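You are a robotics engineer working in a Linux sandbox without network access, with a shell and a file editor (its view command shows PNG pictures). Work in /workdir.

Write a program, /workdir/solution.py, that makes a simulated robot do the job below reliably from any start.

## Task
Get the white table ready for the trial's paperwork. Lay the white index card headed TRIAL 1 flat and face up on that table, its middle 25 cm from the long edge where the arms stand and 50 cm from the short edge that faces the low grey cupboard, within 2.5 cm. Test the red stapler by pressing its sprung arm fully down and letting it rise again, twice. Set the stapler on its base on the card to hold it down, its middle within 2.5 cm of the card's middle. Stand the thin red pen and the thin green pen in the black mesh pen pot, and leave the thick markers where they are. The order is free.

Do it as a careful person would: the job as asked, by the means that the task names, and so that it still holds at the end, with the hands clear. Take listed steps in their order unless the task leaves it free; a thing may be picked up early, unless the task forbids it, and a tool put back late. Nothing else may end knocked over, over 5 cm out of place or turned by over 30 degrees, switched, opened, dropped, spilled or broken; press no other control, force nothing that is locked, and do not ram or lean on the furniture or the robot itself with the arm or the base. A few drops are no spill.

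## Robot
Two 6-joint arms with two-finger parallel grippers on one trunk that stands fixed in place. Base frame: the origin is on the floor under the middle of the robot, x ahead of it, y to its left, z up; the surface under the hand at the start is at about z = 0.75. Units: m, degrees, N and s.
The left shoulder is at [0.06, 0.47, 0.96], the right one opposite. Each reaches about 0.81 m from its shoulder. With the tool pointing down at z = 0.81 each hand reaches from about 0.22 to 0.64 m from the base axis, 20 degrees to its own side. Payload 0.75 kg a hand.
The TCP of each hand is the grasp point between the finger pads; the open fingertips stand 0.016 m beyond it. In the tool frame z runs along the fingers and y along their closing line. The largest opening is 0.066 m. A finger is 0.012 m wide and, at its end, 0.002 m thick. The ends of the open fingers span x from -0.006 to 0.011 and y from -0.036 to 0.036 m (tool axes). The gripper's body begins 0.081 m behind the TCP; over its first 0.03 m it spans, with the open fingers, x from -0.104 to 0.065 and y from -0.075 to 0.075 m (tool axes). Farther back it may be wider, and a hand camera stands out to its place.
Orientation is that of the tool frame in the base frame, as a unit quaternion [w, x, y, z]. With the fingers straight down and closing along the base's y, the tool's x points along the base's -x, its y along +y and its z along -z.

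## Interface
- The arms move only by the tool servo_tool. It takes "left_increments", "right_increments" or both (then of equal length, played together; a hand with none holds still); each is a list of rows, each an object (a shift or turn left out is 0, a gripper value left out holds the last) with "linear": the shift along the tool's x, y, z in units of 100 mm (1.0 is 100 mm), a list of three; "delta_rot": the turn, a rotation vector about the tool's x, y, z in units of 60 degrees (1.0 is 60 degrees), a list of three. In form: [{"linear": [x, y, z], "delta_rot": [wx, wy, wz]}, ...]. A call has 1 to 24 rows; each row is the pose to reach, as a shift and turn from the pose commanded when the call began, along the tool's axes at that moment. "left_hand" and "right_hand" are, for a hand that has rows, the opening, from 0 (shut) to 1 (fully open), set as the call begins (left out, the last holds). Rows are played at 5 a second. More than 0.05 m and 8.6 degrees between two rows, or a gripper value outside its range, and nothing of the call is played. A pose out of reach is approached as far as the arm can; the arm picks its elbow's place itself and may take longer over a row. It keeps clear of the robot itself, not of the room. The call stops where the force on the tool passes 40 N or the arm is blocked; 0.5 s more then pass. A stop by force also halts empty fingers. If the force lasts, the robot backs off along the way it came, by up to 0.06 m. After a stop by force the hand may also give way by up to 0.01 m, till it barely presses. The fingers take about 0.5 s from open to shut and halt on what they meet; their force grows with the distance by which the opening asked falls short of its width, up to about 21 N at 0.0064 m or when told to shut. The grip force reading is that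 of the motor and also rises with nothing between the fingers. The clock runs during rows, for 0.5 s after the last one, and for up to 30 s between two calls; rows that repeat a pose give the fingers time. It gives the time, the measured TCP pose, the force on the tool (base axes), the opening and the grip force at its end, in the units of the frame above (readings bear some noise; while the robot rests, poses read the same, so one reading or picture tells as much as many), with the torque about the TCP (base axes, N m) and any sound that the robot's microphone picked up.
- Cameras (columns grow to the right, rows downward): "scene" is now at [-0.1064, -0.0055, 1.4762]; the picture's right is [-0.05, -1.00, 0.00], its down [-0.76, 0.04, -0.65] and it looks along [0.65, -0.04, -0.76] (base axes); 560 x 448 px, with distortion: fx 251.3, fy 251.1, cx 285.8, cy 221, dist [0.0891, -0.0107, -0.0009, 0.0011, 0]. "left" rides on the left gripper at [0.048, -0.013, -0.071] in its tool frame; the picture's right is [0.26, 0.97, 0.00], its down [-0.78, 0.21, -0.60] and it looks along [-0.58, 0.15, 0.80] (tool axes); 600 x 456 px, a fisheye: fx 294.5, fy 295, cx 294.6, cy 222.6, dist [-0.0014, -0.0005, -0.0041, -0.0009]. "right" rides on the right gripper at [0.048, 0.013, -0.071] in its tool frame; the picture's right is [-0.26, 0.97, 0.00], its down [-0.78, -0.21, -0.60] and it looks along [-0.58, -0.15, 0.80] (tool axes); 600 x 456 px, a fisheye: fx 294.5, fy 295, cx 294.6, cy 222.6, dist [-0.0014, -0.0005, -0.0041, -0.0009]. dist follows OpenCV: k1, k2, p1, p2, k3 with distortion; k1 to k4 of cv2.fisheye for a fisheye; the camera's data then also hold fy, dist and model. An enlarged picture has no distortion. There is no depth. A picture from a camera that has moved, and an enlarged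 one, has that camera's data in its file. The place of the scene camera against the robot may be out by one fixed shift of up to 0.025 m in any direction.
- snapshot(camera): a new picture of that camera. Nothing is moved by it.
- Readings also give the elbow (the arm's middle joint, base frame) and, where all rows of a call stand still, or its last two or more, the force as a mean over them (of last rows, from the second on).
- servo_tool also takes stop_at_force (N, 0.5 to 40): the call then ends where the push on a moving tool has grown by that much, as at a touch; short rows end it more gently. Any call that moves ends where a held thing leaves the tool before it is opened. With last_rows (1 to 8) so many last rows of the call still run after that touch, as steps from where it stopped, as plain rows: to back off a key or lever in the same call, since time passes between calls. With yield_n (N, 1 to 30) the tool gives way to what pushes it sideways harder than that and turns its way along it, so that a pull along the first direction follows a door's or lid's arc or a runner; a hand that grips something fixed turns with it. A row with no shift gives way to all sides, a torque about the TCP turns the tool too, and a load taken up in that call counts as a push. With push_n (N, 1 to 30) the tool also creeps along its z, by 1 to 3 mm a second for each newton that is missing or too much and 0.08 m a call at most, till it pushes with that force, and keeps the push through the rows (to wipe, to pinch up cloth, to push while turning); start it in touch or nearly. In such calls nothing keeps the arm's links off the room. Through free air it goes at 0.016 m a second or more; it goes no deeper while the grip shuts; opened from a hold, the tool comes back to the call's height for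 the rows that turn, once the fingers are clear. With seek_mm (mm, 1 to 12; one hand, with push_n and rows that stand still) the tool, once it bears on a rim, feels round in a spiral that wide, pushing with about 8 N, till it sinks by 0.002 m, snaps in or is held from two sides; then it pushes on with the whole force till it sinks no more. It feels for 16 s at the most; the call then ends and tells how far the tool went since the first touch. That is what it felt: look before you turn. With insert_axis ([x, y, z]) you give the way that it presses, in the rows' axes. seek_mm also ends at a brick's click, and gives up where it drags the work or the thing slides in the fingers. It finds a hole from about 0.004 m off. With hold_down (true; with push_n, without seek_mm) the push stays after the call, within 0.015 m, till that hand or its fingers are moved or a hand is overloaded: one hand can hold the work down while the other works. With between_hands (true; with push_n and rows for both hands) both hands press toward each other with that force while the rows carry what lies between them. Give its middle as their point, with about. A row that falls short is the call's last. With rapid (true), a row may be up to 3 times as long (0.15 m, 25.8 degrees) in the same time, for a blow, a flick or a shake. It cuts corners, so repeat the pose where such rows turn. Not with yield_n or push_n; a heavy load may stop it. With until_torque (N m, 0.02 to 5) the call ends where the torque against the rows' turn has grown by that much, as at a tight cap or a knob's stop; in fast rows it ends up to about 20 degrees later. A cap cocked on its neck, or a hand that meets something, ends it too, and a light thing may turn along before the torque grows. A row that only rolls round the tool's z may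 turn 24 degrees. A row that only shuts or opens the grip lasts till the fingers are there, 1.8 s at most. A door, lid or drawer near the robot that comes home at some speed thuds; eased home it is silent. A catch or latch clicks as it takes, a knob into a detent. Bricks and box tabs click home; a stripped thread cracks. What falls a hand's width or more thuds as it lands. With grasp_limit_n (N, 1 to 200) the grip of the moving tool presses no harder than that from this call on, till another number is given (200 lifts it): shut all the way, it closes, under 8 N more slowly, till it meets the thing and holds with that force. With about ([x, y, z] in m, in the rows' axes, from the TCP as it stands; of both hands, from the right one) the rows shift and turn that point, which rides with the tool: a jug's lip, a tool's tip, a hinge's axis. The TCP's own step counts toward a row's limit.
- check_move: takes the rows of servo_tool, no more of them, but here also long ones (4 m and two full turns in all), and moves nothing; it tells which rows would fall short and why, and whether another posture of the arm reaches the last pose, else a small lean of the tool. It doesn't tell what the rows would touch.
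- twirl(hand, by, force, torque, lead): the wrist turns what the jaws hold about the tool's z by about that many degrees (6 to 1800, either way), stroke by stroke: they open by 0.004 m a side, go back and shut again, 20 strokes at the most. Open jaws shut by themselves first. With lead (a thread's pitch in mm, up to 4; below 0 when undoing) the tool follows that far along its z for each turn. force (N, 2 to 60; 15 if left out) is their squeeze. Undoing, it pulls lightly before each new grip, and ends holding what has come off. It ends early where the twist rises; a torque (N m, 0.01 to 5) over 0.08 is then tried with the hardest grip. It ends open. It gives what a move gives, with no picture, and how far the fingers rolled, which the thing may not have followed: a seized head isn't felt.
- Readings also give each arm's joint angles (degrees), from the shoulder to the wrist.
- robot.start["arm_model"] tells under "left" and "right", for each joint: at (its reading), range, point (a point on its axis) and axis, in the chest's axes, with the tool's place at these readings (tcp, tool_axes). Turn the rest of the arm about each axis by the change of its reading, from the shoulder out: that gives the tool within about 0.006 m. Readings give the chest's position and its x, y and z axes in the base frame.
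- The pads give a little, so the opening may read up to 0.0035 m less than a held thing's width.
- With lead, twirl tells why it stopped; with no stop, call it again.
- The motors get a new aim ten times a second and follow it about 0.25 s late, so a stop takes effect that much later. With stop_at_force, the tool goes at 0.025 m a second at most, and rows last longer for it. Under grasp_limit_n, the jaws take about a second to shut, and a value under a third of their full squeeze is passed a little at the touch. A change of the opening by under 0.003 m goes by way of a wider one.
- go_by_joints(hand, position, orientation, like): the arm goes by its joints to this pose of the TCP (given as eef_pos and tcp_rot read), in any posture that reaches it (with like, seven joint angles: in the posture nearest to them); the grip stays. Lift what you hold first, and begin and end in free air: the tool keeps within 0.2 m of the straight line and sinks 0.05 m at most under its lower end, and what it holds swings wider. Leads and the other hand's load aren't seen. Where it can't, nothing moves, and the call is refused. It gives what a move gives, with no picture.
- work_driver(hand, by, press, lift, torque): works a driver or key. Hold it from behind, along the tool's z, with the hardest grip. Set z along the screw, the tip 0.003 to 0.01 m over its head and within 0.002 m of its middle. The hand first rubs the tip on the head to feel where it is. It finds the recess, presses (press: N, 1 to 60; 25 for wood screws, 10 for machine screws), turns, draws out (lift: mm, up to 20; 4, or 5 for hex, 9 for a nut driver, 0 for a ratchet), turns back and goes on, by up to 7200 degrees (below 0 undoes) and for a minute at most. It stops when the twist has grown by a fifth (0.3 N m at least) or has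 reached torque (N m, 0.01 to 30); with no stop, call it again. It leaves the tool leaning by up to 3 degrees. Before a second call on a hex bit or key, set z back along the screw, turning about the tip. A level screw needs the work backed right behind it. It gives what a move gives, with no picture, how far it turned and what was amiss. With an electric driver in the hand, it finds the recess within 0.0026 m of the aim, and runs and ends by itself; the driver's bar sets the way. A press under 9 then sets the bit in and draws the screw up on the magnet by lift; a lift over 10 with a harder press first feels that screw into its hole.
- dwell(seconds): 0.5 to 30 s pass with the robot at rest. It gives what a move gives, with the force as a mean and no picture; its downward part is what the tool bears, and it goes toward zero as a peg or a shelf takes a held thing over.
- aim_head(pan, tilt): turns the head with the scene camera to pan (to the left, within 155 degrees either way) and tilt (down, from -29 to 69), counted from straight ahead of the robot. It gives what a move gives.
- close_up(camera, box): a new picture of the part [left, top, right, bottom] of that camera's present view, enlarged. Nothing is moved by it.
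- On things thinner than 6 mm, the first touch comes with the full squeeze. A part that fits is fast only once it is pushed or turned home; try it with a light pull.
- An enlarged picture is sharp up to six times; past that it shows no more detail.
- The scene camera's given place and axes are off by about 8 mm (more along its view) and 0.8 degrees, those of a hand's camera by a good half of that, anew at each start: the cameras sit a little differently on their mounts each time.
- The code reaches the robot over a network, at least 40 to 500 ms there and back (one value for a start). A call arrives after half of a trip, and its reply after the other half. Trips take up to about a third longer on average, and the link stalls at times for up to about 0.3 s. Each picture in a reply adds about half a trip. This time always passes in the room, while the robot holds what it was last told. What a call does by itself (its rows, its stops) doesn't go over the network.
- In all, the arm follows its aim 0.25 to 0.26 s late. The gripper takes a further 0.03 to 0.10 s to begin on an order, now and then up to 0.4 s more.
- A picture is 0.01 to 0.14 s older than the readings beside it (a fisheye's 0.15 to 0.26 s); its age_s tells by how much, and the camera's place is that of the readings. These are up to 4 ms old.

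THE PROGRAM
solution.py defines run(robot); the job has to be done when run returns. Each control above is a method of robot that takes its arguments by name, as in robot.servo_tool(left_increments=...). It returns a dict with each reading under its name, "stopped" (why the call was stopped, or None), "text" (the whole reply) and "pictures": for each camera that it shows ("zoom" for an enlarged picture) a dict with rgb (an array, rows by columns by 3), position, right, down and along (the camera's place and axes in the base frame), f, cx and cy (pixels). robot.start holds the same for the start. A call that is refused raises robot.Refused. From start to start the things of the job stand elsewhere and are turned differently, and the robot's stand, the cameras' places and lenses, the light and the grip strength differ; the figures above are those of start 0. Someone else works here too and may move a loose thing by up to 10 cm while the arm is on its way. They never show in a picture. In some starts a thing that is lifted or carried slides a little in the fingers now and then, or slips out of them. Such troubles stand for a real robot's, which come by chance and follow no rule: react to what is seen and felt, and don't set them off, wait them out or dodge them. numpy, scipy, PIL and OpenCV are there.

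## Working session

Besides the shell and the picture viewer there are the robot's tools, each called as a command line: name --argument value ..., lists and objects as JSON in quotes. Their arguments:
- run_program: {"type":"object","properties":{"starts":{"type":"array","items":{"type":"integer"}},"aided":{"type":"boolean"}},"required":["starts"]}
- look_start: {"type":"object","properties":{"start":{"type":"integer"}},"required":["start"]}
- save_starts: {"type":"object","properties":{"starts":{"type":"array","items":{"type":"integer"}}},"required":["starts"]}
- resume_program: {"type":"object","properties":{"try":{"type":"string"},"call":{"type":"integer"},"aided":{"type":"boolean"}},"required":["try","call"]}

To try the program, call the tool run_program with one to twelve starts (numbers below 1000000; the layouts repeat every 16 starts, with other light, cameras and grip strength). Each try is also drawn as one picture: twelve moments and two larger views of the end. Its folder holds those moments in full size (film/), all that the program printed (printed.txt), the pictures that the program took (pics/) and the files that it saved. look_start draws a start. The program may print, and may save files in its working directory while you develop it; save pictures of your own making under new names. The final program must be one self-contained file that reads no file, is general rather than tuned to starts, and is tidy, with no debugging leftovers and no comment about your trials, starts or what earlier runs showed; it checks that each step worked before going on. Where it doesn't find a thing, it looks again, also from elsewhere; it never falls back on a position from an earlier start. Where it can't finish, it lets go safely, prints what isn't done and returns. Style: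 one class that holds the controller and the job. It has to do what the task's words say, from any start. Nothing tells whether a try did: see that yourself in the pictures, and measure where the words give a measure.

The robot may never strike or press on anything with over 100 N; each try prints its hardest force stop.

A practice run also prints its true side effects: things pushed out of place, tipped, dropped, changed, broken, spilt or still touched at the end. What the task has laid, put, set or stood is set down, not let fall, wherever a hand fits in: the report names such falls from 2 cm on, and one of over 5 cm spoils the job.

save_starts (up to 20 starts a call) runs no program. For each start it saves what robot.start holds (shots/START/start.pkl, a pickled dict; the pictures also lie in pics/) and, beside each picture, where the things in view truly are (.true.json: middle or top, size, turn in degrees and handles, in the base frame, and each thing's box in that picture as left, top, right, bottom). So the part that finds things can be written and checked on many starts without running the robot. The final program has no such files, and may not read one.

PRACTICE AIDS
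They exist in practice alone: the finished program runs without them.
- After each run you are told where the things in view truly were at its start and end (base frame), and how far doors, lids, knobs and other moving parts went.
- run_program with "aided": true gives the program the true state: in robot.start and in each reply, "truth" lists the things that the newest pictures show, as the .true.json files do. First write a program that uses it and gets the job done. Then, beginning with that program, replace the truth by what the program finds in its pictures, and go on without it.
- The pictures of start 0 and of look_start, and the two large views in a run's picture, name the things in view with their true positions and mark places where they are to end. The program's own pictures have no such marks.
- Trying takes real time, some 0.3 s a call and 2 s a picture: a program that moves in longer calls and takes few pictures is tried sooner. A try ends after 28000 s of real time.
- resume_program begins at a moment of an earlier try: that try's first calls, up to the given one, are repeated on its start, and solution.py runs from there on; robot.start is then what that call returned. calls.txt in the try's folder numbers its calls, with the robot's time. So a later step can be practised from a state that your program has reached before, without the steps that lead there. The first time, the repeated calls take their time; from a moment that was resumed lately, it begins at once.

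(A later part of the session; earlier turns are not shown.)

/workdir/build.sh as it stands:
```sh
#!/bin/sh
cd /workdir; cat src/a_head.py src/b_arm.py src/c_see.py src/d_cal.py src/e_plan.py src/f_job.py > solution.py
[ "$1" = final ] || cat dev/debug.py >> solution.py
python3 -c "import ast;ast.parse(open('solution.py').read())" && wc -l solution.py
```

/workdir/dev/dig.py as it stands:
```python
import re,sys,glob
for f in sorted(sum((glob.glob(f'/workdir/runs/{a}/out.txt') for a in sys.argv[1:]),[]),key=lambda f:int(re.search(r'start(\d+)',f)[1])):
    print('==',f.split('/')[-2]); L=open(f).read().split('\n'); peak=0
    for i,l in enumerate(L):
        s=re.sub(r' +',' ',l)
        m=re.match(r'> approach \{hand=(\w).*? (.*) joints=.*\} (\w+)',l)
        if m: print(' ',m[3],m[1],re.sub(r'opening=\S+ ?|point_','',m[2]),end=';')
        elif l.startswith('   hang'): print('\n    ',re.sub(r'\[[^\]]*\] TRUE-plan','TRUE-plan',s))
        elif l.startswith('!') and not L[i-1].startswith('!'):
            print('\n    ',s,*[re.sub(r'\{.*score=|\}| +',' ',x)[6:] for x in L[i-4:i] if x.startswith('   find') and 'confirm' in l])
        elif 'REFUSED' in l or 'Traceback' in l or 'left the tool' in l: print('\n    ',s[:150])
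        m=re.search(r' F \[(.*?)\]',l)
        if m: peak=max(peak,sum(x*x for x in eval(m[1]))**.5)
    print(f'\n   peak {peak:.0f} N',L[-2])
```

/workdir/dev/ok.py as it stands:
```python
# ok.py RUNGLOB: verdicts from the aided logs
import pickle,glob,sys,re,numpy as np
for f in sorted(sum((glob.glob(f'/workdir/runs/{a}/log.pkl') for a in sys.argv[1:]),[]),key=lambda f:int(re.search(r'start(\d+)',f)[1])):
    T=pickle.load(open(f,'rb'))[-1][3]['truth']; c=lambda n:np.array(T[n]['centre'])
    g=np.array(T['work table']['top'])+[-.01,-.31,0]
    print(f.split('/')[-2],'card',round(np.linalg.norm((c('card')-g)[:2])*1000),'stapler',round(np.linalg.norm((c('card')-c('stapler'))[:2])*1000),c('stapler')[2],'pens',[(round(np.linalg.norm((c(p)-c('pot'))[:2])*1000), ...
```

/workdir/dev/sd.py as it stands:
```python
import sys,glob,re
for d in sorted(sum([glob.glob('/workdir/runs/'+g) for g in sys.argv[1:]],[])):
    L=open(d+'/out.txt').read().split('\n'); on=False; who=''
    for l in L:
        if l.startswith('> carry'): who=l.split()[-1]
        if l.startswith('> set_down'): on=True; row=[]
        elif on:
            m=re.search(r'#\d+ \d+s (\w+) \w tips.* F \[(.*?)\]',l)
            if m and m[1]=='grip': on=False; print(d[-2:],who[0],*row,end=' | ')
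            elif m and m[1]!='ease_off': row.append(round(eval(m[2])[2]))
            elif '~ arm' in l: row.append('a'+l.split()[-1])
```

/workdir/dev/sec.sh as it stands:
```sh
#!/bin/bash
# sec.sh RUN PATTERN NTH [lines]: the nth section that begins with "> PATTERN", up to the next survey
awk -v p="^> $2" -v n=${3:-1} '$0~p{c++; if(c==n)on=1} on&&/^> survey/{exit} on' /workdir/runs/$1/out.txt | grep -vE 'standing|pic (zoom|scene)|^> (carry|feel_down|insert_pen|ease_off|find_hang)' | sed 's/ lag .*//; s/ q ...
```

```bash
cd /workdir; python3 dev/ok.py '018_*'; python3 dev/audit.py '018_*'; python3 dev/gr.py '018_*' | grep '\['; python3 dev/dig.py '018_*' | grep -E 'peak' | awk '{printf $2" "}'; echo; python3 dev/sd.py '018_*'; echo; grep -B12 -A24 '^! lower_into_pot' runs/018_start77/out.txt | grep -vE 'move err|^[<>!]|pic ' | sed 's/  */ /g' | cut -c1-120
```

```text
018_start64 card 3 stapler 4 0.768 pens [(24, 0.822), (7, 0.812)]
018_start67 card 8 stapler 4 0.768 pens [(22, 0.822), (27, 0.823)]
018_start68 card 5 stapler 2 0.768 pens [(25, 0.823), (22, 0.822)]
018_start69 card 2 stapler 4 0.769 pens [(6, 0.813), (18, 0.817)]
018_start70 card 6 stapler 5 0.768 pens [(24, 0.821), (19, 0.82)]
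018_start71 card 3 stapler 3 0.768 pens [(22, 0.821), (23, 0.822)]
018_start72 card 1 stapler 3 0.768 pens [(23, 0.822), (10, 0.813)]
018_start73 card 5 stapler 8 0.768 pens [(23, 0.822), (25, 0.823)]
018_start74 card 3 stapler 6 0.768 pens [(6, 0.813), (24, 0.822)]
018_start75 card 3 stapler 4 0.768 pens [(25, 0.823), (25, 0.822)]
018_start76 card 3 stapler 3 0.768 pens [(23, 0.822), (21, 0.821)]
018_start77 card 4 stapler 2 0.769 pens [(12, 0.816), (8, 0.813)]
64  |red |green |test s>26@move836 s>33@move836 !moved |test P9.0 P9.0 |slide |slide |weigh P1.3
67  |red |green |green |test P9.0 P9.0 |slide |weigh
68  |red |green g>58@move765 !moved |green |test P9.0 P9.0 |slide |slide |weigh P1.1
69  |red |green |test P8.8 P9.0 |slide |weigh
70  |red |green |test P9.0 P8.9 |slide |weigh
71  |red |green |green |test P9.0 P8.9 |slide |slide |weigh
72  |red |green g>30@move895 !one |green |test P8.7 P8.8 |slide |weigh P1.5
73  |red |green |green |test P9.0 P9.0 |slide |weigh
74  |red |green |green |test P9.0 P8.8 |slide |slide |weigh P1.1
75  |red |green |green |test P9.0 P9.0 |slide |slide |weigh
76  |red |green |test P9.0 P9.0 |slide |slide |weigh
77  |red |green |green !should |green |test P8.9 P9.0 |slide |weigh
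018_start72 {left 0.036 lean=42 way=1 point_down=True cost=2.291 } green 0.0088 ['move:0.0']
018_start72 {right 0.066 cost=1.479 } stapler 0.031 ['move:0.0298']
018_start73 {right 0.066 cost=5.586 } stapler 0.031 ['move:0.0338']
018_start77 {left 0.036 lean=30 way=1 point_down=True cost=7.404 } red 0.0084 ['swing:0.0088']
27 27 31 29 27 32 26 31 24 27 27 33 
64 s 2 1 3 3 | 67 g 5 5 4 | 67 s 2 4 4 4 | 68 s 3 3 3 4 | 69 s 3 2 4 4 | 70 s 2 4 3 4 | 71 g 5 4 5 | 71 s 4 4 3 | 72 s 2 3 3 | 73 g 6 5 5 5 | 73 s 3 4 4 7 7 8 9 | 74 g 5 5 5 | 74 s 2 2 2 3 | 75 g 6 5 5 | 75 s 3 4 3 4 4 | 76 s 4 4 4 | 77 g 5 4 5 | 77 g 6 6 | 77 s 4 3 4 | 
 ~ green [0.612, 0.122, 1.011] -75.0 tilt 135 [0.968, 1.054]
 #172 275s move l tips [ 595.6 158.8 1012.9] F [5.0, -0.7, 5.0] w 0.0088 q 
 ~ green [0.61, 0.126, 0.992] -74.0 tilt 135 [0.95, 1.035]
 find pot follow_pot eye 1.47 {at=[0.597 0.158 0.75 ] yaw=0.000 score=0.9226932} ERR [-4. 1.7] -56
 hang None 
 #175 278s swing l tips [ 315.6 81.2 1056.1] F [13.8, -13.4, 3.6] w 0.0088 q [42 7 88 35 72 78] 
 ~ green [0.32, 0.062, 1.018] -89.0 tilt 114 [0.951, 1.085]
 #176 280s swing l tips [283.3 -14.2 933.8] F [-9.5, 25.5, -6.9] w 0.0088 q [ 71 37 57 -14 85 84] 
 ~ green [0.307, -0.011, 0.895] 14.0 tilt 65 [0.83, 0.961]
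 #177 283s move l tips [289.1 -30.1 795.6] F [2.0, -7.3, 7.1] w 0.0088 q 
 ~ green [0.331, -0.022, 0.779] 12.0 tilt 43 [0.744, 0.814]
 #178 285s move l tips [286.5 -25. 763.8] F [-5.1, 10.3, 6.0] w 0.0088 q 
 ~ green [0.332, -0.017, 0.76] 12.0 tilt 35 [0.746, 0.774]
 #179 286s nudge l tips [286.6 -25.2 760.4] F [-6.1, 8.8, 6.0] w 0.0088 q 
 ~ green [0.332, -0.017, 0.758] 12.0 tilt 35 [0.746, 0.769]
 #180 288s grip l tips [287.3 -24.5 756.8] F [1.7, -8.5, 3.2] w 0.0357 q 
 ~ green [0.332, -0.017, 0.756] 12.0 tilt 36 [0.748, 0.763]
 #181 290s move l tips [288. -23.8 814.7] F [-1.3, 4.1, -9.4] w 0.0357 q 
 #182 292s move l tips [283.5 -10.5 944. ] F [-0.3, 4.5, -9.6] w 0.0357 q 
```

```bash
cd /workdir && ./build.sh final && awk 'length>120{print FILENAME":"FNR": "length}' solution.py; grep -nE 'truth|pickle|open\(|debug|import |print\(' solution.py; grep -n '#' solution.py | grep -v -- '-----' | sed 's/.*# /# /'; cp solution.py /tmp/final_v1.py
```

```text
1425 solution.py
7:from collections import Counter
8:from functools import partial
9:from itertools import product
10:from types import SimpleNamespace as Record
12:import cv2
13:import numpy as np
14:from scipy.ndimage import map_coordinates
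15:from scipy.optimize import least_squares
16:from scipy.spatial.transform import Rotation
1394:                print(f"Could not withdraw: {trouble}")
1413:                print(f"Not found: {trouble}")
1416:                print(f"Looking again: {trouble}")
1421:            print(f"Not done: {name}")
# The robot.
# middle of the tip's edge, tool frame
# its end on the side of the hand camera, as pictures show it
# front edge and top of the plate that the arms stand on
# x and z of what the robot keeps its hands away from
# x, y, way and amount of lean in which the left hand shows its tips to the head
# of the three big joints, turning back and on
# The job.
# from the long and the short edge; its wires are too thin to chart
# along the pen, from its middle
# ruled lines, from the middle away from the heading
# corners of their outlines, with x toward the hinge
# from the pen's middle toward the end that stays on top
# most N as read, the joints' friction included
# of a plan that needs no awkward grip or posture
# The charts.
# x from, x to, y from, y to
# with the fingers down, the readings are good to some millimetres
# the line in front is the deck's edge, higher up
# the last doubt came from a poor view
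```

run_program --starts '[100,101,102,103,104,105,106,107,108,109,110,111]'

```text
start 100: the program ran to its end; ended at 428 s after 295 calls; force stops 0; side effects: none; picture: runs/019_start100/film.png
truly, at the start (base frame, m): trial card middle [0.237, 0.07, 0.751], turned 90.0 degrees; work table top [0.43, 0.31, 0.75], turned 0.0 degrees; stapler arm middle [0.505, -0.095, 0.791], turned to -0.0 degrees (shut 0.0, open 9.0); stapler middle [0.504, -0.095, 0.766], turned 0.0 degrees; pen middle [0.526, 0.249, 0.755], turned -175.0 degrees; pen pot middle [0.56, 0.154, 0.799], turned -1.0 degrees; pen middle [0.357, -0.154, 0.755], turned 54.0 degrees
truly, at the end (base frame, m): trial card middle [0.416, 0.004, 0.751], turned 92.0 degrees; work table top [0.43, 0.31, 0.75], turned 0.0 degrees; stapler arm middle [0.415, 0.005, 0.793], turned to -0.0 degrees (shut 0.0, open 9.0); stapler middle [0.413, 0.005, 0.768], turned 0.0 degrees; pen middle [0.577, 0.141, 0.822], turned -17.0 degrees; pen pot middle [0.56, 0.154, 0.799], turned -1.0 degrees; pen middle [0.56, 0.157, 0.825], turned 61.0 degrees; block middle [0.432, 0.627, 0.803], turned 1.0 degrees; kitchen scale tare button middle [0.494, -0.425, 0.769], slid to -0.0 (shut 0.0, open 0.002)
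truly, parts that move: stapler arm turns from 0 (shut) to 9 (open) degrees: -0 at the start, -0 to 9 on the way, -0 at the end; kitchen scale tare button slides from 0 (shut) to 2 (open) mm: -0 at the start, -0 to -0 on the way, -0 at the end

start 101: the program ran to its end; ended at 375 s after 246 calls; force stops 0; side effects: none; picture: runs/019_start101/film.png
truly, at the start (base frame, m): trial card middle [0.334, 0.101, 0.751], turned 90.0 degrees; work table top [0.43, 0.31, 0.75], turned 0.0 degrees; stapler arm middle [0.631, -0.137, 0.791], turned to -0.0 degrees (shut 0.0, open 9.0); stapler middle [0.63, -0.137, 0.766], turned 0.0 degrees; pen middle [0.616, 0.185, 0.755], turned 156.0 degrees; pen pot middle [0.619, 0.292, 0.799], turned 134.0 degrees; pen middle [0.233, -0.117, 0.755], turned 79.0 degrees; kitchen scale tare button middle [0.494, -0.425, 0.769], slid to -0.0 (shut 0.0, open 0.002); kitchen scale middle [0.58, -0.37, 0.759], turned -90.0 degrees
truly, at the end (base frame, m): trial card middle [0.417, 0.002, 0.751], turned 90.0 degrees; work table top [0.43, 0.31, 0.75], turned 0.0 degrees; stapler arm middle [0.418, 0.006, 0.793], turned to -0.0 degrees (shut 0.0, open 9.0); stapler middle [0.416, 0.006, 0.768], turned 0.0 degrees; pen middle [0.637, 0.298, 0.821], turned 5.0 degrees; pen pot middle [0.619, 0.292, 0.799], turned 134.0 degrees; pen middle [0.624, 0.286, 0.814], turned 2.0 degrees; block middle [0.432, 0.609, 0.803], turned 1.0 degrees; kitchen scale tare button middle [0.494, -0.425, 0.769], slid to -0.0 (shut 0.0, open 0.002)
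truly, parts that move: stapler arm turns from 0 (shut) to 9 (open) degrees: -0 at the start, -0 to 9 on the way, -0 at the end; kitchen scale tare button slides from 0 (shut) to 2 (open) mm: -0 at the start, -0 to -0 on the way, -0 at the end

start 102: the program ran to its end; ended at 394 s after 269 calls; force stops 0; side effects: none; picture: runs/019_start102/film.png
truly, at the start (base frame, m): trial card middle [0.259, 0.16, 0.751], turned 90.0 degrees; work table top [0.43, 0.31, 0.75], turned 0.0 degrees; stapler arm middle [0.457, -0.145, 0.791], turned to -0.0 degrees (shut 0.0, open 9.0); stapler middle [0.456, -0.145, 0.766], turned 0.0 degrees; pen middle [0.566, 0.124, 0.755], turned 108.0 degrees; pen pot middle [0.581, 0.403, 0.799], turned 116.0 degrees; pen middle [0.306, -0.019, 0.755], turned 64.0 degrees; kitchen scale tare button middle [0.494, -0.425, 0.769], slid to -0.0 (shut 0.0, open 0.002); kitchen scale middle [0.58, -0.37, 0.759], turned -90.0 degrees
truly, at the end (base frame, m): trial card middle [0.417, -0.005, 0.751], turned 92.0 degrees; work table top [0.43, 0.31, 0.75], turned 0.0 degrees; stapler arm middle [0.414, -0.004, 0.793], turned to -0.0 degrees (shut 0.0, open 9.0); stapler middle [0.413, -0.004, 0.768], turned 2.0 degrees; pen middle [0.574, 0.381, 0.822], turned -100.0 degrees; pen pot middle [0.581, 0.403, 0.799], turned 116.0 degrees; pen middle [0.564, 0.414, 0.82], turned 157.0 degrees; kitchen scale tare button middle [0.494, -0.425, 0.769], slid to -0.0 (shut 0.0, open 0.002); block middle [0.432, 0.698, 0.803], turned 1.0 degrees
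truly, parts that move: stapler arm turns from 0 (shut) to 9 (open) degrees: -0 at the start, -0 to 9 on the way, -0 at the end; kitchen scale tare button slides from 0 (shut) to 2 (open) mm: -0 at the start, -0 to -0 on the way, -0 at the end

start 103: the program ran to its end; ended at 451 s after 317 calls; force stops 0; side effects: none; picture: runs/019_start103/film.png
truly, at the start (base frame, m): trial card middle [0.26, 0.218, 0.751], turned 90.0 degrees; work table top [0.48, 0.31, 0.75], turned 0.0 degrees; stapler arm middle [0.433, -0.112, 0.791], turned to -0.0 degrees (shut 0.0, open 9.0); stapler middle [0.432, -0.112, 0.766], turned 0.0 degrees; pen middle [0.4, 0.25, 0.755], turned -46.0 degrees; pen pot middle [0.401, 0.385, 0.799], turned 17.0 degrees; pen middle [0.281, -0.258, 0.755], turned 32.0 degrees
truly, at the end (base frame, m): trial card middle [0.469, -0.002, 0.751], turned 91.0 degrees; work table top [0.48, 0.31, 0.75], turned 0.0 degrees; stapler arm middle [0.471, 0.004, 0.793], turned to -0.0 degrees (shut 0.0, open 9.0); stapler middle [0.47, 0.004, 0.768], turned 2.0 degrees; pen middle [0.377, 0.376, 0.823], turned -150.0 degrees; pen pot middle [0.401, 0.385, 0.799], turned 17.0 degrees; pen middle [0.405, 0.408, 0.822], turned 78.0 degrees; block middle [0.408, 0.657, 0.803], turned 1.0 degrees
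truly, parts that move: stapler arm turns from 0 (shut) to 9 (open) degrees: -0 at the start, -0 to 9 on the way, -0 at the end; kitchen scale tare button slides from 0 (shut) to 2 (open) mm: -0 at the start, -0 to -0 on the way, -0 at the end

start 104: the program ran to its end; ended at 369 s after 238 calls; force stops 0; side effects: none; picture: runs/019_start104/film.png
truly, at the start (base frame, m): trial card middle [0.372, 0.067, 0.751], turned 90.0 degrees; work table top [0.38, 0.31, 0.75], turned 0.0 degrees; stapler arm middle [0.52, -0.216, 0.791], turned to -0.0 degrees (shut 0.0, open 9.0); stapler middle [0.519, -0.216, 0.766], turned 0.0 degrees; pen middle [0.549, 0.09, 0.755], turned -84.0 degrees; pen pot middle [0.466, 0.242, 0.799], turned -3.0 degrees; pen middle [0.37, -0.148, 0.755], turned -104.0 degrees; block middle [0.543, 0.391, 0.802], turned 0.0 degrees
truly, at the end (base frame, m): trial card middle [0.37, 0.002, 0.751], turned 91.0 degrees; work table top [0.38, 0.31, 0.75], turned 0.0 degrees; stapler arm middle [0.372, 0.004, 0.793], turned to -0.0 degrees (shut 0.0, open 9.0); stapler middle [0.37, 0.004, 0.768], turned 2.0 degrees; pen middle [0.478, 0.225, 0.821], turned 132.0 degrees; pen pot middle [0.466, 0.242, 0.799], turned -2.0 degrees; pen middle [0.488, 0.231, 0.822], turned 136.0 degrees; block middle [0.382, 0.563, 0.803], turned 1.0 degrees; kitchen scale tare button middle [0.444, -0.425, 0.769], slid to -0.0 (shut 0.0, open 0.002); block middle [0.38, 0.719, 0.804], turned 3.0 degrees
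truly, parts that move: stapler arm turns from 0 (shut) to 9 (open) degrees: -0 at the start, -0 to 9 on the way, -0 at the end; kitchen scale tare button slides from 0 (shut) to 2 (open) mm: -0 at the start, -0 to -0 on the way, -0 at the end

start 105: the program ran to its end; ended at 439 s after 268 calls; force stops 0; side effects: none; picture: runs/019_start105/film.png
truly, at the start (base frame, m): trial card middle [0.383, 0.019, 0.751], turned 90.0 degrees; work table top [0.48, 0.36, 0.75], turned 0.0 degrees; stapler arm middle [0.544, -0.079, 0.791], turned to -0.0 degrees (shut 0.0, open 9.0); stapler middle [0.543, -0.079, 0.766], turned 0.0 degrees; pen middle [0.433, 0.192, 0.755], turned 21.0 degrees; pen pot middle [0.614, 0.314, 0.799], turned 65.0 degrees; pen middle [0.27, -0.131, 0.755], turned -74.0 degrees
truly, at the end (base frame, m): trial card middle [0.47, 0.048, 0.751], turned 89.0 degrees; work table top [0.48, 0.36, 0.75], turned 0.0 degrees; stapler arm middle [0.466, 0.047, 0.793], turned to -0.0 degrees (shut 0.0, open 9.0); stapler middle [0.465, 0.047, 0.768], turned 20.0 degrees; pen middle [0.611, 0.308, 0.813], turned 104.0 degrees; pen pot middle [0.614, 0.314, 0.799], turned 65.0 degrees; pen middle [0.628, 0.295, 0.823], turned 97.0 degrees
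truly, parts that move: stapler arm turns from 0 (shut) to 9 (open) degrees: -0 at the start, -0 to 9 on the way, -0 at the end; kitchen scale tare button slides from 0 (shut) to 2 (open) mm: -0 at the start, -0 to -0 on the way, -0 at the end

start 106: the program ran to its end; ended at 469 s after 301 calls; force stops 1, the hardest at 45 N; side effects: none; picture: runs/019_start106/film.png
truly, at the start (base frame, m): trial card middle [0.215, 0.154, 0.751], turned 90.0 degrees; work table top [0.43, 0.26, 0.75], turned 0.0 degrees; stapler arm middle [0.421, -0.179, 0.791], turned to -0.0 degrees (shut 0.0, open 9.0); stapler middle [0.42, -0.179, 0.766], turned 0.0 degrees; pen middle [0.351, 0.143, 0.755], turned 149.0 degrees; pen pot middle [0.548, 0.244, 0.799], turned 77.0 degrees; pen middle [0.292, -0.289, 0.755], turned 128.0 degrees; kitchen scale tare button middle [0.494, -0.475, 0.769], slid to -0.0 (shut 0.0, open 0.002); kitchen scale middle [0.58, -0.42, 0.759], turned -90.0 degrees
truly, at the end (base frame, m): trial card middle [0.419, -0.042, 0.751], turned 96.0 degrees; work table top [0.43, 0.26, 0.75], turned 0.0 degrees; stapler arm middle [0.415, -0.042, 0.793], turned to -0.0 degrees (shut 0.0, open 9.0); stapler middle [0.413, -0.042, 0.768], turned 6.0 degrees; pen middle [0.527, 0.247, 0.821], turned -9.0 degrees; pen pot middle [0.548, 0.244, 0.799], turned 77.0 degrees; pen middle [0.556, 0.224, 0.821], turned -92.0 degrees; block middle [0.398, 0.607, 0.803], turned 1.0 degrees; kitchen scale tare button middle [0.494, -0.475, 0.769], slid to -0.0 (shut 0.0, open 0.002)
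truly, parts that move: stapler arm turns from 0 (shut) to 9 (open) degrees: -0 at the start, -0 to 9 on the way, -0 at the end; kitchen scale tare button slides from 0 (shut) to 2 (open) mm: -0 at the start, -0 to -0 on the way, -0 at the end
Looking again: stopped in row 4 (left hand): the force on the tool passed its limit at 45 N (the readings are from after the stop); the commanded pose is now the measured one

start 107: the program ran to its end; ended at 445 s after 323 calls; force stops 0; side effects: none; picture: runs/019_start107/film.png
truly, at the start (base frame, m): trial card middle [0.212, 0.135, 0.751], turned 90.0 degrees; work table top [0.43, 0.31, 0.75], turned 0.0 degrees; stapler arm middle [0.589, -0.173, 0.791], turned to -0.0 degrees (shut 0.0, open 9.0); stapler middle [0.588, -0.173, 0.766], turned 0.0 degrees; pen middle [0.508, 0.167, 0.755], turned 162.0 degrees; pen pot middle [0.579, 0.288, 0.799], turned -70.0 degrees; pen middle [0.275, -0.316, 0.755], turned 170.0 degrees; kitchen scale tare button middle [0.494, -0.425, 0.769], slid to -0.0 (shut 0.0, open 0.002); kitchen scale middle [0.58, -0.37, 0.759], turned -90.0 degrees
truly, at the end (base frame, m): trial card middle [0.414, -0.001, 0.751], turned 90.0 degrees; work table top [0.43, 0.31, 0.75], turned 0.0 degrees; stapler arm middle [0.415, 0.0, 0.793], turned to -0.0 degrees (shut 0.0, open 9.0); stapler middle [0.413, 0.0, 0.768], turned 1.0 degrees; pen middle [0.6, 0.284, 0.821], turned -2.0 degrees; pen pot middle [0.579, 0.288, 0.799], turned -70.0 degrees; pen middle [0.56, 0.306, 0.824], turned -60.0 degrees; block middle [0.432, 0.596, 0.803], turned 1.0 degrees; kitchen scale tare button middle [0.494, -0.425, 0.769], slid to -0.0 (shut 0.0, open 0.002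)
truly, parts that move: stapler arm turns from 0 (shut) to 9 (open) degrees: -0 at the start, -0 to 9 on the way, -0 at the end; kitchen scale tare button slides from 0 (shut) to 2 (open) mm: -0 at the start, -0 to -0 on the way, -0 at the end
Looking again: the red pen has been moved

start 108: the program ran to its end; ended at 367 s after 271 calls; force stops 0; side effects: none; picture: runs/019_start108/film.png
truly, at the start (base frame, m): trial card middle [0.248, 0.136, 0.751], turned 90.0 degrees; work table top [0.48, 0.31, 0.75], turned 0.0 degrees; stapler arm middle [0.492, -0.197, 0.791], turned to -0.0 degrees (shut 0.0, open 9.0); stapler middle [0.491, -0.197, 0.766], turned 0.0 degrees; pen middle [0.591, 0.176, 0.755], turned -151.0 degrees; pen pot middle [0.523, 0.454, 0.799], turned -20.0 degrees; pen middle [0.355, -0.197, 0.755], turned 81.0 degrees
truly, at the end (base frame, m): trial card middle [0.468, -0.002, 0.751], turned 91.0 degrees; work table top [0.48, 0.31, 0.75], turned 0.0 degrees; stapler arm middle [0.466, -0.004, 0.793], turned to -0.0 degrees (shut 0.0, open 9.0); stapler middle [0.464, -0.004, 0.768], turned 2.0 degrees; pen middle [0.542, 0.459, 0.821], turned 18.0 degrees; pen pot middle [0.523, 0.454, 0.799], turned -20.0 degrees; pen middle [0.529, 0.449, 0.814], turned 10.0 degrees
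truly, parts that move: stapler arm turns from 0 (shut) to 9 (open) degrees: -0 at the start, -0 to 9 on the way, -0 at the end; kitchen scale tare button slides from 0 (shut) to 2 (open) mm: -0 at the start, -0 to -0 on the way, -0 at the end

start 109: the program ran to its end; ended at 372 s after 276 calls; force stops 0; side effects: none; picture: runs/019_start109/film.png
truly, at the start (base frame, m): trial card middle [0.35, 0.075, 0.751], turned 90.0 degrees; work table top [0.43, 0.26, 0.75], turned 0.0 degrees; stapler arm middle [0.492, -0.156, 0.791], turned to -0.0 degrees (shut 0.0, open 9.0); stapler middle [0.491, -0.156, 0.766], turned 0.0 degrees; pen middle [0.53, -0.047, 0.755], turned -99.0 degrees; pen pot middle [0.601, 0.156, 0.799], turned 56.0 degrees; pen middle [0.33, -0.238, 0.755], turned 41.0 degrees; block middle [0.593, 0.405, 0.802], turned 0.0 degrees
truly, at the end (base frame, m): trial card middle [0.418, -0.047, 0.751], turned 90.0 degrees; work table top [0.43, 0.26, 0.75], turned 0.0 degrees; stapler arm middle [0.417, -0.045, 0.793], turned to -0.0 degrees (shut 0.0, open 9.0); stapler middle [0.415, -0.045, 0.768], turned -1.0 degrees; pen middle [0.6, 0.133, 0.822], turned 86.0 degrees; pen pot middle [0.601, 0.156, 0.799], turned 57.0 degrees; pen middle [0.596, 0.155, 0.813], turned 31.0 degrees; block middle [0.432, 0.578, 0.803], turned 1.0 degrees; kitchen scale tare button middle [0.494, -0.475, 0.769], slid to -0.0 (shut 0.0, open 0.002)
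truly, parts that move: stapler arm turns from 0 (shut) to 9 (open) degrees: -0 at the start, -0 to 9 on the way, -0 at the end; kitchen scale tare button slides from 0 (shut) to 2 (open) mm: -0 at the start, -0 to -0 on the way, -0 at the end

start 110: the program ran to its end; ended at 342 s after 257 calls; force stops 0; side effects: none; picture: runs/019_start110/film.png
truly, at the start (base frame, m): trial card middle [0.437, 0.144, 0.751], turned 90.0 degrees; work table top [0.48, 0.31, 0.75], turned 0.0 degrees; stapler arm middle [0.471, -0.15, 0.791], turned to -0.0 degrees (shut 0.0, open 9.0); stapler middle [0.47, -0.15, 0.766], turned 0.0 degrees; pen middle [0.611, 0.202, 0.755], turned -47.0 degrees; pen pot middle [0.567, 0.379, 0.799], turned 124.0 degrees; pen middle [0.292, -0.085, 0.755], turned 132.0 degrees
truly, at the end (base frame, m): trial card middle [0.475, 0.002, 0.751], turned 90.0 degrees; work table top [0.48, 0.31, 0.75], turned 0.0 degrees; stapler arm middle [0.473, 0.005, 0.793], turned to -0.0 degrees (shut 0.0, open 9.0); stapler middle [0.472, 0.005, 0.768], turned -2.0 degrees; pen middle [0.568, 0.357, 0.822], turned 102.0 degrees; pen pot middle [0.567, 0.379, 0.799], turned 124.0 degrees; pen middle [0.554, 0.396, 0.821], turned 132.0 degrees
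truly, parts that move: stapler arm turns from 0 (shut) to 9 (open) degrees: -0 at the start, -0 to 9 on the way, -0 at the end; kitchen scale tare button slides from 0 (shut) to 2 (open) mm: -0 at the start, -0 to -0 on the way, -0 at the end
Looking again: stopped in row 8 (left hand): the held thing left the tool; the commanded pose is now the measured one

start 111: the program ran to its end; ended at 417 s after 295 calls; force stops 0; side effects: none; picture: runs/019_start111/film.png
truly, at the start (base frame, m): trial card middle [0.275, 0.191, 0.751], turned 90.0 degrees; work table top [0.48, 0.36, 0.75], turned 0.0 degrees; stapler arm middle [0.513, -0.17, 0.791], turned to -0.0 degrees (shut 0.0, open 9.0); stapler middle [0.512, -0.17, 0.766], turned 0.0 degrees; pen middle [0.43, 0.229, 0.755], turned -19.0 degrees; pen pot middle [0.59, 0.357, 0.799], turned 153.0 degrees; pen middle [0.345, -0.094, 0.755], turned -155.0 degrees
truly, at the end (base frame, m): trial card middle [0.465, 0.05, 0.751], turned 89.0 degrees; work table top [0.48, 0.36, 0.75], turned 0.0 degrees; stapler arm middle [0.464, 0.051, 0.793], turned to -0.0 degrees (shut 0.0, open 9.0); stapler middle [0.463, 0.05, 0.768], turned 19.0 degrees; pen middle [0.596, 0.358, 0.812], turned 175.0 degrees; pen pot middle [0.59, 0.357, 0.799], turned 153.0 degrees; pen middle [0.589, 0.367, 0.825], turned 103.0 degrees
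truly, parts that move: stapler arm turns from 0 (shut) to 9 (open) degrees: -0 at the start, -0 to 9 on the way, -0 at the end; kitchen scale tare button slides from 0 (shut) to 2 (open) mm: -0 at the start, -0 to -0 on the way, -0 at the end
```

```bash
cd /workdir && R=runs/019_start106; head -3 $R/calls.txt | cut -c1-200; grep -n -i -E 'stop|force' $R/calls.txt | cut -c1-200 | head; ls $R/pics | grep png | tr '\n' ' ' | sed 's/.png//g' | cut -c1-1500; ls $R/film
```

```text
1 1.7 s go_by_joints
2 3.2 s go_by_joints
3 5.4 s aim_head
000_left 000_right 000_scene 005_scene 006_zoom 009_scene 010_zoom 013_zoom 017_zoom 021_zoom 024_zoom 028_zoom 032_zoom 035_zoom 039_zoom 043_zoom 045_zoom 049_zoom 051_zoom 056_zoom 060_zoom 063_zoom 067_zoom 071_zoom 074_zoom 078_zoom 082_zoom 086_zoom 088_zoom 092_zoom 094_zoom 096_scene 097_zoom 098_zoom 099_zoom 103_zoom 115_zoom 122_zoom 123_zoom 130_zoom 135_scene 136_zoom 137_zoom 138_zoom 139_zoom 143_zoom 163_zoom 177_scene 178_zoom 179_zoom 180_zoom 181_zoom 185_zoom 195_zoom 202_zoom 203_zoom 210_zoom 214_scene 215_zoom 216_zoom 217_zoom 218_zoom 221_zoom 223_zoom 255_zoom 256_scene 257_zoom 258_zoom 259_zoom 260_zoom 263_zoom 282_scene 283_zoom 284_zoom 285_zoom 286_zoom 289_zoom 312_scene 313_zoom 314_zoom 315_zoom 316_zoom 319_zoom 321_zoom 323_zoom 335_scene 336_zoom 337_zoom 338_zoom 339_zoom 
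00_0s.png
01_17s.png
02_57s.png
03_82s.png
04_107s.png
05_139s.png
06_192s.png
07_233s.png
08_287s.png
09_341s.png
10_424s.png
11_469s.png
```

View /workdir/runs/019_start106/film.png

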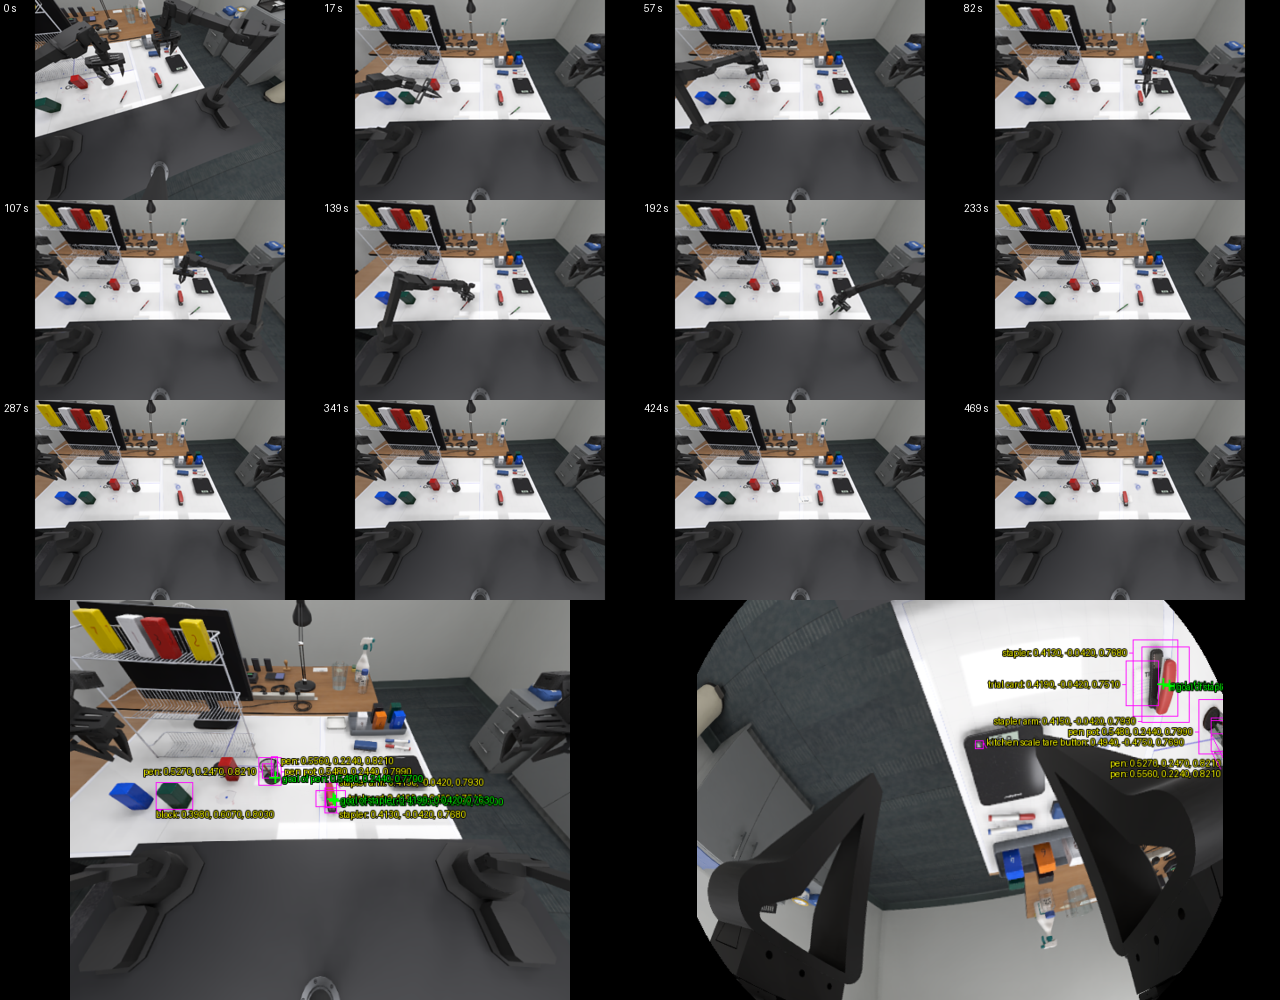

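```bash
cd /workdir && sed -n 225,256p runs/019_start106/calls.txt | tr '\n' ';'; ./build.sh
```

```text
225 341.4 s close_up;226 341.8 s close_up;227 347.0 s close_up;228 351.4 s go_by_joints;229 353.4 s servo_tool;230 353.6 s close_up;231 356.7 s servo_tool;232 358.5 s servo_tool;233 359.7 s servo_tool;234 360.9 s servo_tool;235 362.1 s servo_tool;236 363.2 s servo_tool;237 364.4 s servo_tool;238 365.6 s servo_tool;239 366.7 s servo_tool;240 368.0 s servo_tool;241 369.2 s servo_tool;242 370.4 s servo_tool;243 371.6 s servo_tool;244 373.1 s servo_tool;245 375.9 s servo_tool;246 378.3 s go_by_joints;247 378.6 s snapshot;248 379.0 s close_up;249 379.4 s close_up;250 379.8 s close_up;251 385.6 s close_up;252 388.7 s go_by_joints;253 390.6 s servo_tool;254 390.9 s close_up;255 394.5 s servo_tool;256 396.3 s servo_tool;1509 solution.py
```

run_program --starts '[106]' --aided true

```text
start 106: the program ran to its end; ended at 466 s after 304 calls; force stops 0; side effects: none; picture: runs/020_start106/film.png
truly, at the start (base frame, m): trial card middle [0.215, 0.154, 0.751], turned 90.0 degrees; work table top [0.43, 0.26, 0.75], turned 0.0 degrees; stapler arm middle [0.421, -0.179, 0.791], turned to -0.0 degrees (shut 0.0, open 9.0); stapler middle [0.42, -0.179, 0.766], turned 0.0 degrees; pen middle [0.351, 0.143, 0.755], turned 149.0 degrees; pen pot middle [0.548, 0.244, 0.799], turned 77.0 degrees; pen middle [0.292, -0.289, 0.755], turned 128.0 degrees; kitchen scale tare button middle [0.494, -0.475, 0.769], slid to -0.0 (shut 0.0, open 0.002); kitchen scale middle [0.58, -0.42, 0.759], turned -90.0 degrees
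truly, at the end (base frame, m): trial card middle [0.422, -0.045, 0.751], turned 89.0 degrees; work table top [0.43, 0.26, 0.75], turned 0.0 degrees; stapler arm middle [0.417, -0.045, 0.793], turned to -0.0 degrees (shut 0.0, open 9.0); stapler middle [0.416, -0.045, 0.768], turned -1.0 degrees; pen middle [0.53, 0.257, 0.821], turned -55.0 degrees; pen pot middle [0.548, 0.244, 0.799], turned 77.0 degrees; pen middle [0.576, 0.251, 0.824], turned 19.0 degrees; block middle [0.398, 0.607, 0.803], turned 1.0 degrees; kitchen scale tare button middle [0.494, -0.475, 0.769], slid to -0.0 (shut 0.0, open 0.002)
truly, parts that move: stapler arm turns from 0 (shut) to 9 (open) degrees: -0 at the start, -0 to 9 on the way, -0 at the end; kitchen scale tare button slides from 0 (shut) to 2 (open) mm: -0 at the start, -0 to -0 on the way, -0 at the end
```

```bash
cd /workdir && ./build.sh final; dev/sec.sh 020_start106 slide_card 1 45
```

```text
1425 solution.py
> slide_card
> approach {hand=left opening=0.040 cost=9.138 joints=[ 61.277 3.318 105.415 0. 71.267 -118.723]} card
 #227 347s swing l [241. 152.4 942.4] F [0.7, 1.6, 4.2] w 0.0356 q [ 61 3 106 0 71 -118] 
 #228 349s move l [239.8 153.3 823.5] F [1.5, -0.8, 5.7] w 0.0656
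 move err [ 1.3 -0.3 0.5]
 find card confirm eye 1.47 {at=[0.217 0.153 0.75 ] yaw=0.400 score=0.455} ERR [ 1.8 -1.4] -90
 #230 352s move l [216.8 156.9 792.8] F [2.2, -1.8, 6.1] w 0.0396
 move err [ 0.1 3.3 -0.2]
 #231 353s move l [214.3 154.9 766.6] F [2.1, -2.8, 5.8] w 0.0396
 move err [-2.5 1.4 -0.4]
 #232 355s nudge l [214.3 154.9 764.9] F [0.4, -0.6, 6.2] w 0.0396
 #233 356s nudge l [214. 154.6 763.9] F [1.1, -0.9, 6.2] w 0.0396
 #234 357s nudge l [213.9 155.7 761. ] F [-1.5, 3.6, 5.8] w 0.0396
 #235 358s nudge l [213.6 155. 759.8] F [-1.0, 0.5, 4.8] w 0.0396
 #236 359s nudge l [213.9 155.2 758.7] F [-1.2, 2.2, 5.2] w 0.0396
 #237 360s nudge l [213.8 155.1 757.4] F [-1.7, 1.1, 5.4] w 0.0396
 #238 362s nudge l [213.8 155.2 756.3] F [0.5, -1.1, 6.6] w 0.0396
 #239 363s nudge l [213.7 155.2 754.4] F [-0.9, 2.2, 6.0] w 0.0396
 #240 364s nudge l [214.3 154.4 754. ] F [1.1, 0.6, 7.7] w 0.0396
 #241 365s nudge l [214.3 154.1 754. ] F [-2.1, 5.3, 11.1] w 0.0396
< feel_down True 0.0s
 #242 367s nudge l [240.2 129.9 753.8] F [-8.2, 10.5, 10.5] w 0.0394
 ~ card [0.241, 0.129, 0.751] 89.0 tilt 0 [0.75, 0.752]
 #243 369s nudge l [271.3 106.6 753.8] F [-9.0, 10.8, 11.8] w 0.0396
 ~ card [0.271, 0.106, 0.751] 89.0 tilt 0 [0.75, 0.752]
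 #244 371s nudge l [303. 81.5 753.7] F [-10.3, 12.0, 14.3] w 0.0394
 ~ card [0.303, 0.082, 0.751] 89.0 tilt 0 [0.75, 0.752]
 #245 372s nudge l [333.6 58.3 753.8] F [-12.0, 12.5, 11.4] w 0.0394
 ~ card [0.333, 0.059, 0.751] 89.0 tilt 0 [0.75, 0.752]
 #246 374s nudge l [365.3 35.5 753.9] F [-11.6, 14.0, 10.8] w 0.0394
 ~ card [0.364, 0.037, 0.751] 88.0 tilt 0 [0.75, 0.752]
 #247 376s nudge l [396.3 12.5 754.1] F [-14.3, 16.6, 9.8] w 0.0396
 ~ card [0.394, 0.015, 0.751] 88.0 tilt 0 [0.75, 0.752]
 #248 377s nudge l [396.8 12.4 754.1] F [-14.9, 16.4, 9.0] w 0.0396
 #249 378s ease_off l [397. 12.2 754.6] F [-10.8, 15.0, 2.6] w 0.0396
 #250 381s move l [397.1 13.3 787.2] F [-0.1, 0.3, -7.5] w 0.0396
 move err [ 0.2 0.9 -7.4]
```

```bash
cd /workdir && cat > solution.py <<'E'
def run(robot):
    s = robot.start
    print({k: s[k] for k in ("time", "left_eef_pos", "left_tcp_rot", "left_wrist_force", "left_grip_width", "stopped")})
E
```

```text
(no output)
```

resume_program --try "019_start106" --call 241

```text
start 106: the program ran to its end; ended at 369 s after 0 calls; force stops 0; side effects: none; picture: runs/021_start106/film.png
truly, at the start (base frame, m): trial card middle [0.215, 0.154, 0.751], turned 90.0 degrees; work table top [0.43, 0.26, 0.75], turned 0.0 degrees; stapler arm middle [0.421, -0.179, 0.791], turned to -0.0 degrees (shut 0.0, open 9.0); stapler middle [0.42, -0.179, 0.766], turned 0.0 degrees; pen middle [0.351, 0.143, 0.755], turned 149.0 degrees; pen pot middle [0.548, 0.244, 0.799], turned 77.0 degrees; pen middle [0.292, -0.289, 0.755], turned 128.0 degrees; kitchen scale tare button middle [0.494, -0.475, 0.769], slid to -0.0 (shut 0.0, open 0.002); kitchen scale middle [0.58, -0.42, 0.759], turned -90.0 degrees
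truly, at the end (base frame, m): trial card middle [0.297, 0.12, 0.751], turned 94.0 degrees; work table top [0.43, 0.26, 0.75], turned 0.0 degrees; stapler arm middle [0.423, -0.178, 0.791], turned to -0.0 degrees (shut 0.0, open 9.0); stapler middle [0.422, -0.178, 0.766], turned 0.0 degrees; pen middle [0.543, 0.222, 0.822], turned 77.0 degrees; pen pot middle [0.548, 0.244, 0.799], turned 77.0 degrees; pen middle [0.554, 0.224, 0.821], turned -98.0 degrees; kitchen scale tare button middle [0.494, -0.475, 0.769], slid to -0.0 (shut 0.0, open 0.002)
truly, parts that move: stapler arm turns from 0 (shut) to 9 (open) degrees: -0 at the start, -0 to 9 on the way, -0 at the end; kitchen scale tare button slides from 0 (shut) to 2 (open) mm: -0 at the start, -0 to -0 on the way, -0 at the end
{'time': 369.2, 'left_eef_pos': [0.2059, 0.1523, 0.7704], 'left_tcp_rot': [0.005, 1.0, -0.001, -0.003], 'left_wrist_force': [-0.1, 4.4, 5.2], 'left_grip_width': 0.04, 'stopped': None}
```

resume_program --try "019_start106" --call 243

```text
start 106: the program ran to its end; ended at 372 s after 0 calls; force stops 0; side effects: none; picture: runs/022_start106/film.png
truly, at the start (base frame, m): trial card middle [0.215, 0.154, 0.751], turned 90.0 degrees; work table top [0.43, 0.26, 0.75], turned 0.0 degrees; stapler arm middle [0.421, -0.179, 0.791], turned to -0.0 degrees (shut 0.0, open 9.0); stapler middle [0.42, -0.179, 0.766], turned 0.0 degrees; pen middle [0.351, 0.143, 0.755], turned 149.0 degrees; pen pot middle [0.548, 0.244, 0.799], turned 77.0 degrees; pen middle [0.292, -0.289, 0.755], turned 128.0 degrees; kitchen scale tare button middle [0.494, -0.475, 0.769], slid to -0.0 (shut 0.0, open 0.002); kitchen scale middle [0.58, -0.42, 0.759], turned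 -90.0 degrees
truly, at the end (base frame, m): trial card middle [0.297, 0.12, 0.751], turned 94.0 degrees; work table top [0.43, 0.26, 0.75], turned 0.0 degrees; stapler arm middle [0.423, -0.178, 0.791], turned to -0.0 degrees (shut 0.0, open 9.0); stapler middle [0.422, -0.178, 0.766], turned 0.0 degrees; pen middle [0.543, 0.222, 0.822], turned 77.0 degrees; pen pot middle [0.548, 0.244, 0.799], turned 77.0 degrees; pen middle [0.554, 0.224, 0.821], turned -98.0 degrees; kitchen scale tare button middle [0.494, -0.475, 0.769], slid to -0.0 (shut 0.0, open 0.002)
truly, parts that move: stapler arm turns from 0 (shut) to 9 (open) degrees: -0 at the start, -0 to -0 on the way, -0 at the end; kitchen scale tare button slides from 0 (shut) to 2 (open) mm: -0 at the start, -0 to -0 on the way, -0 at the end
{'time': 371.6, 'left_eef_pos': [0.206, 0.1518, 0.7685], 'left_tcp_rot': [0.006, 1.0, -0.001, -0.002], 'left_wrist_force': [0.8, 3.6, 7.7], 'left_grip_width': 0.0398, 'stopped': None}
```

resume_program --try "019_start106" --call 244

```text
start 106: the program ran to its end; ended at 373 s after 0 calls; force stops 1, the hardest at 44 N; side effects: none; picture: runs/023_start106/film.png
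truly, at the start (base frame, m): trial card middle [0.215, 0.154, 0.751], turned 90.0 degrees; work table top [0.43, 0.26, 0.75], turned 0.0 degrees; stapler arm middle [0.421, -0.179, 0.791], turned to -0.0 degrees (shut 0.0, open 9.0); stapler middle [0.42, -0.179, 0.766], turned 0.0 degrees; pen middle [0.351, 0.143, 0.755], turned 149.0 degrees; pen pot middle [0.548, 0.244, 0.799], turned 77.0 degrees; pen middle [0.292, -0.289, 0.755], turned 128.0 degrees; kitchen scale tare button middle [0.494, -0.475, 0.769], slid to -0.0 (shut 0.0, open 0.002); kitchen scale middle [0.58, -0.42, 0.759], turned -90.0 degrees
truly, at the end (base frame, m): trial card middle [0.297, 0.12, 0.751], turned 94.0 degrees; work table top [0.43, 0.26, 0.75], turned 0.0 degrees; stapler arm middle [0.423, -0.178, 0.791], turned to -0.0 degrees (shut 0.0, open 9.0); stapler middle [0.422, -0.178, 0.766], turned 0.0 degrees; pen middle [0.543, 0.222, 0.822], turned 77.0 degrees; pen pot middle [0.548, 0.244, 0.799], turned 77.0 degrees; pen middle [0.554, 0.224, 0.821], turned -98.0 degrees; kitchen scale tare button middle [0.494, -0.475, 0.769], slid to -0.0 (shut 0.0, open 0.002)
truly, parts that move: stapler arm turns from 0 (shut) to 9 (open) degrees: -0 at the start, -0 to -0 on the way, -0 at the end; kitchen scale tare button slides from 0 (shut) to 2 (open) mm: -0 at the start, -0 to -0 on the way, -0 at the end
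{'time': 373.0, 'left_eef_pos': [0.2072, 0.1498, 0.7691], 'left_tcp_rot': [-0.007, 1.0, -0.008, -0.009], 'left_wrist_force': [3.7, -4.3, 4.1], 'left_grip_width': 0.0392, 'stopped': 'stopped in row 4 (left hand): the force on the tool passed its limit at 44 N (the readings are from after the stop); the commanded pose is now the measured one'}
```

```bash
cd /workdir && ./build.sh final && cmp solution.py /tmp/final_v1.py && echo restored
```

```text
1425 solution.py
restored
```

```bash
cd /workdir && grep -h 'find card confirm eye 1' runs/01[4-8]_*/out.txt | python3 -c "
import sys,re,numpy as np
R=[];n=0
for l in sys.stdin:
    m=re.search(r'score=([\d.]+).*ERR \[(.*?)\]',l)
    if not m: n+=1; continue
    R.append((float(m[1]),np.linalg.norm([float(x) for x in m[2].split()])))
R=np.array(R);print(n,len(R),np.percentile(R[:,0],[0,10,50,90]).round(2),R[np.argsort(-R[:,1])[:6]].round(2).tolist())"; grep -n -A8 'def check_in_place' src/d_cal.py
```

```text
0 90 [0.37 0.68 0.87 1.13] [[0.37, 18.87], [0.94, 4.5], [1.12, 4.48], [0.83, 4.47], [0.69, 4.31], [1.08, 4.3]]
188:    def check_in_place(self, name, chart=None):
189-        """The hand may hide a thing, but where the bare table shows in its place, it has been moved."""
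190-        thing = self.things[name]
191-        chart = chart or self.glance(thing.at)
192-        if sample(chart, morph(chart.filled, cv2.MORPH_DILATE, 9), placed(thing, CORES[name])).mean() < 0.8:
193-            raise RuntimeError(f"the {NAMES[name]} has been moved")
194-
195-    def follow_pot(self):
196-        """Looks at the pot again and tells how far it has moved."""
```

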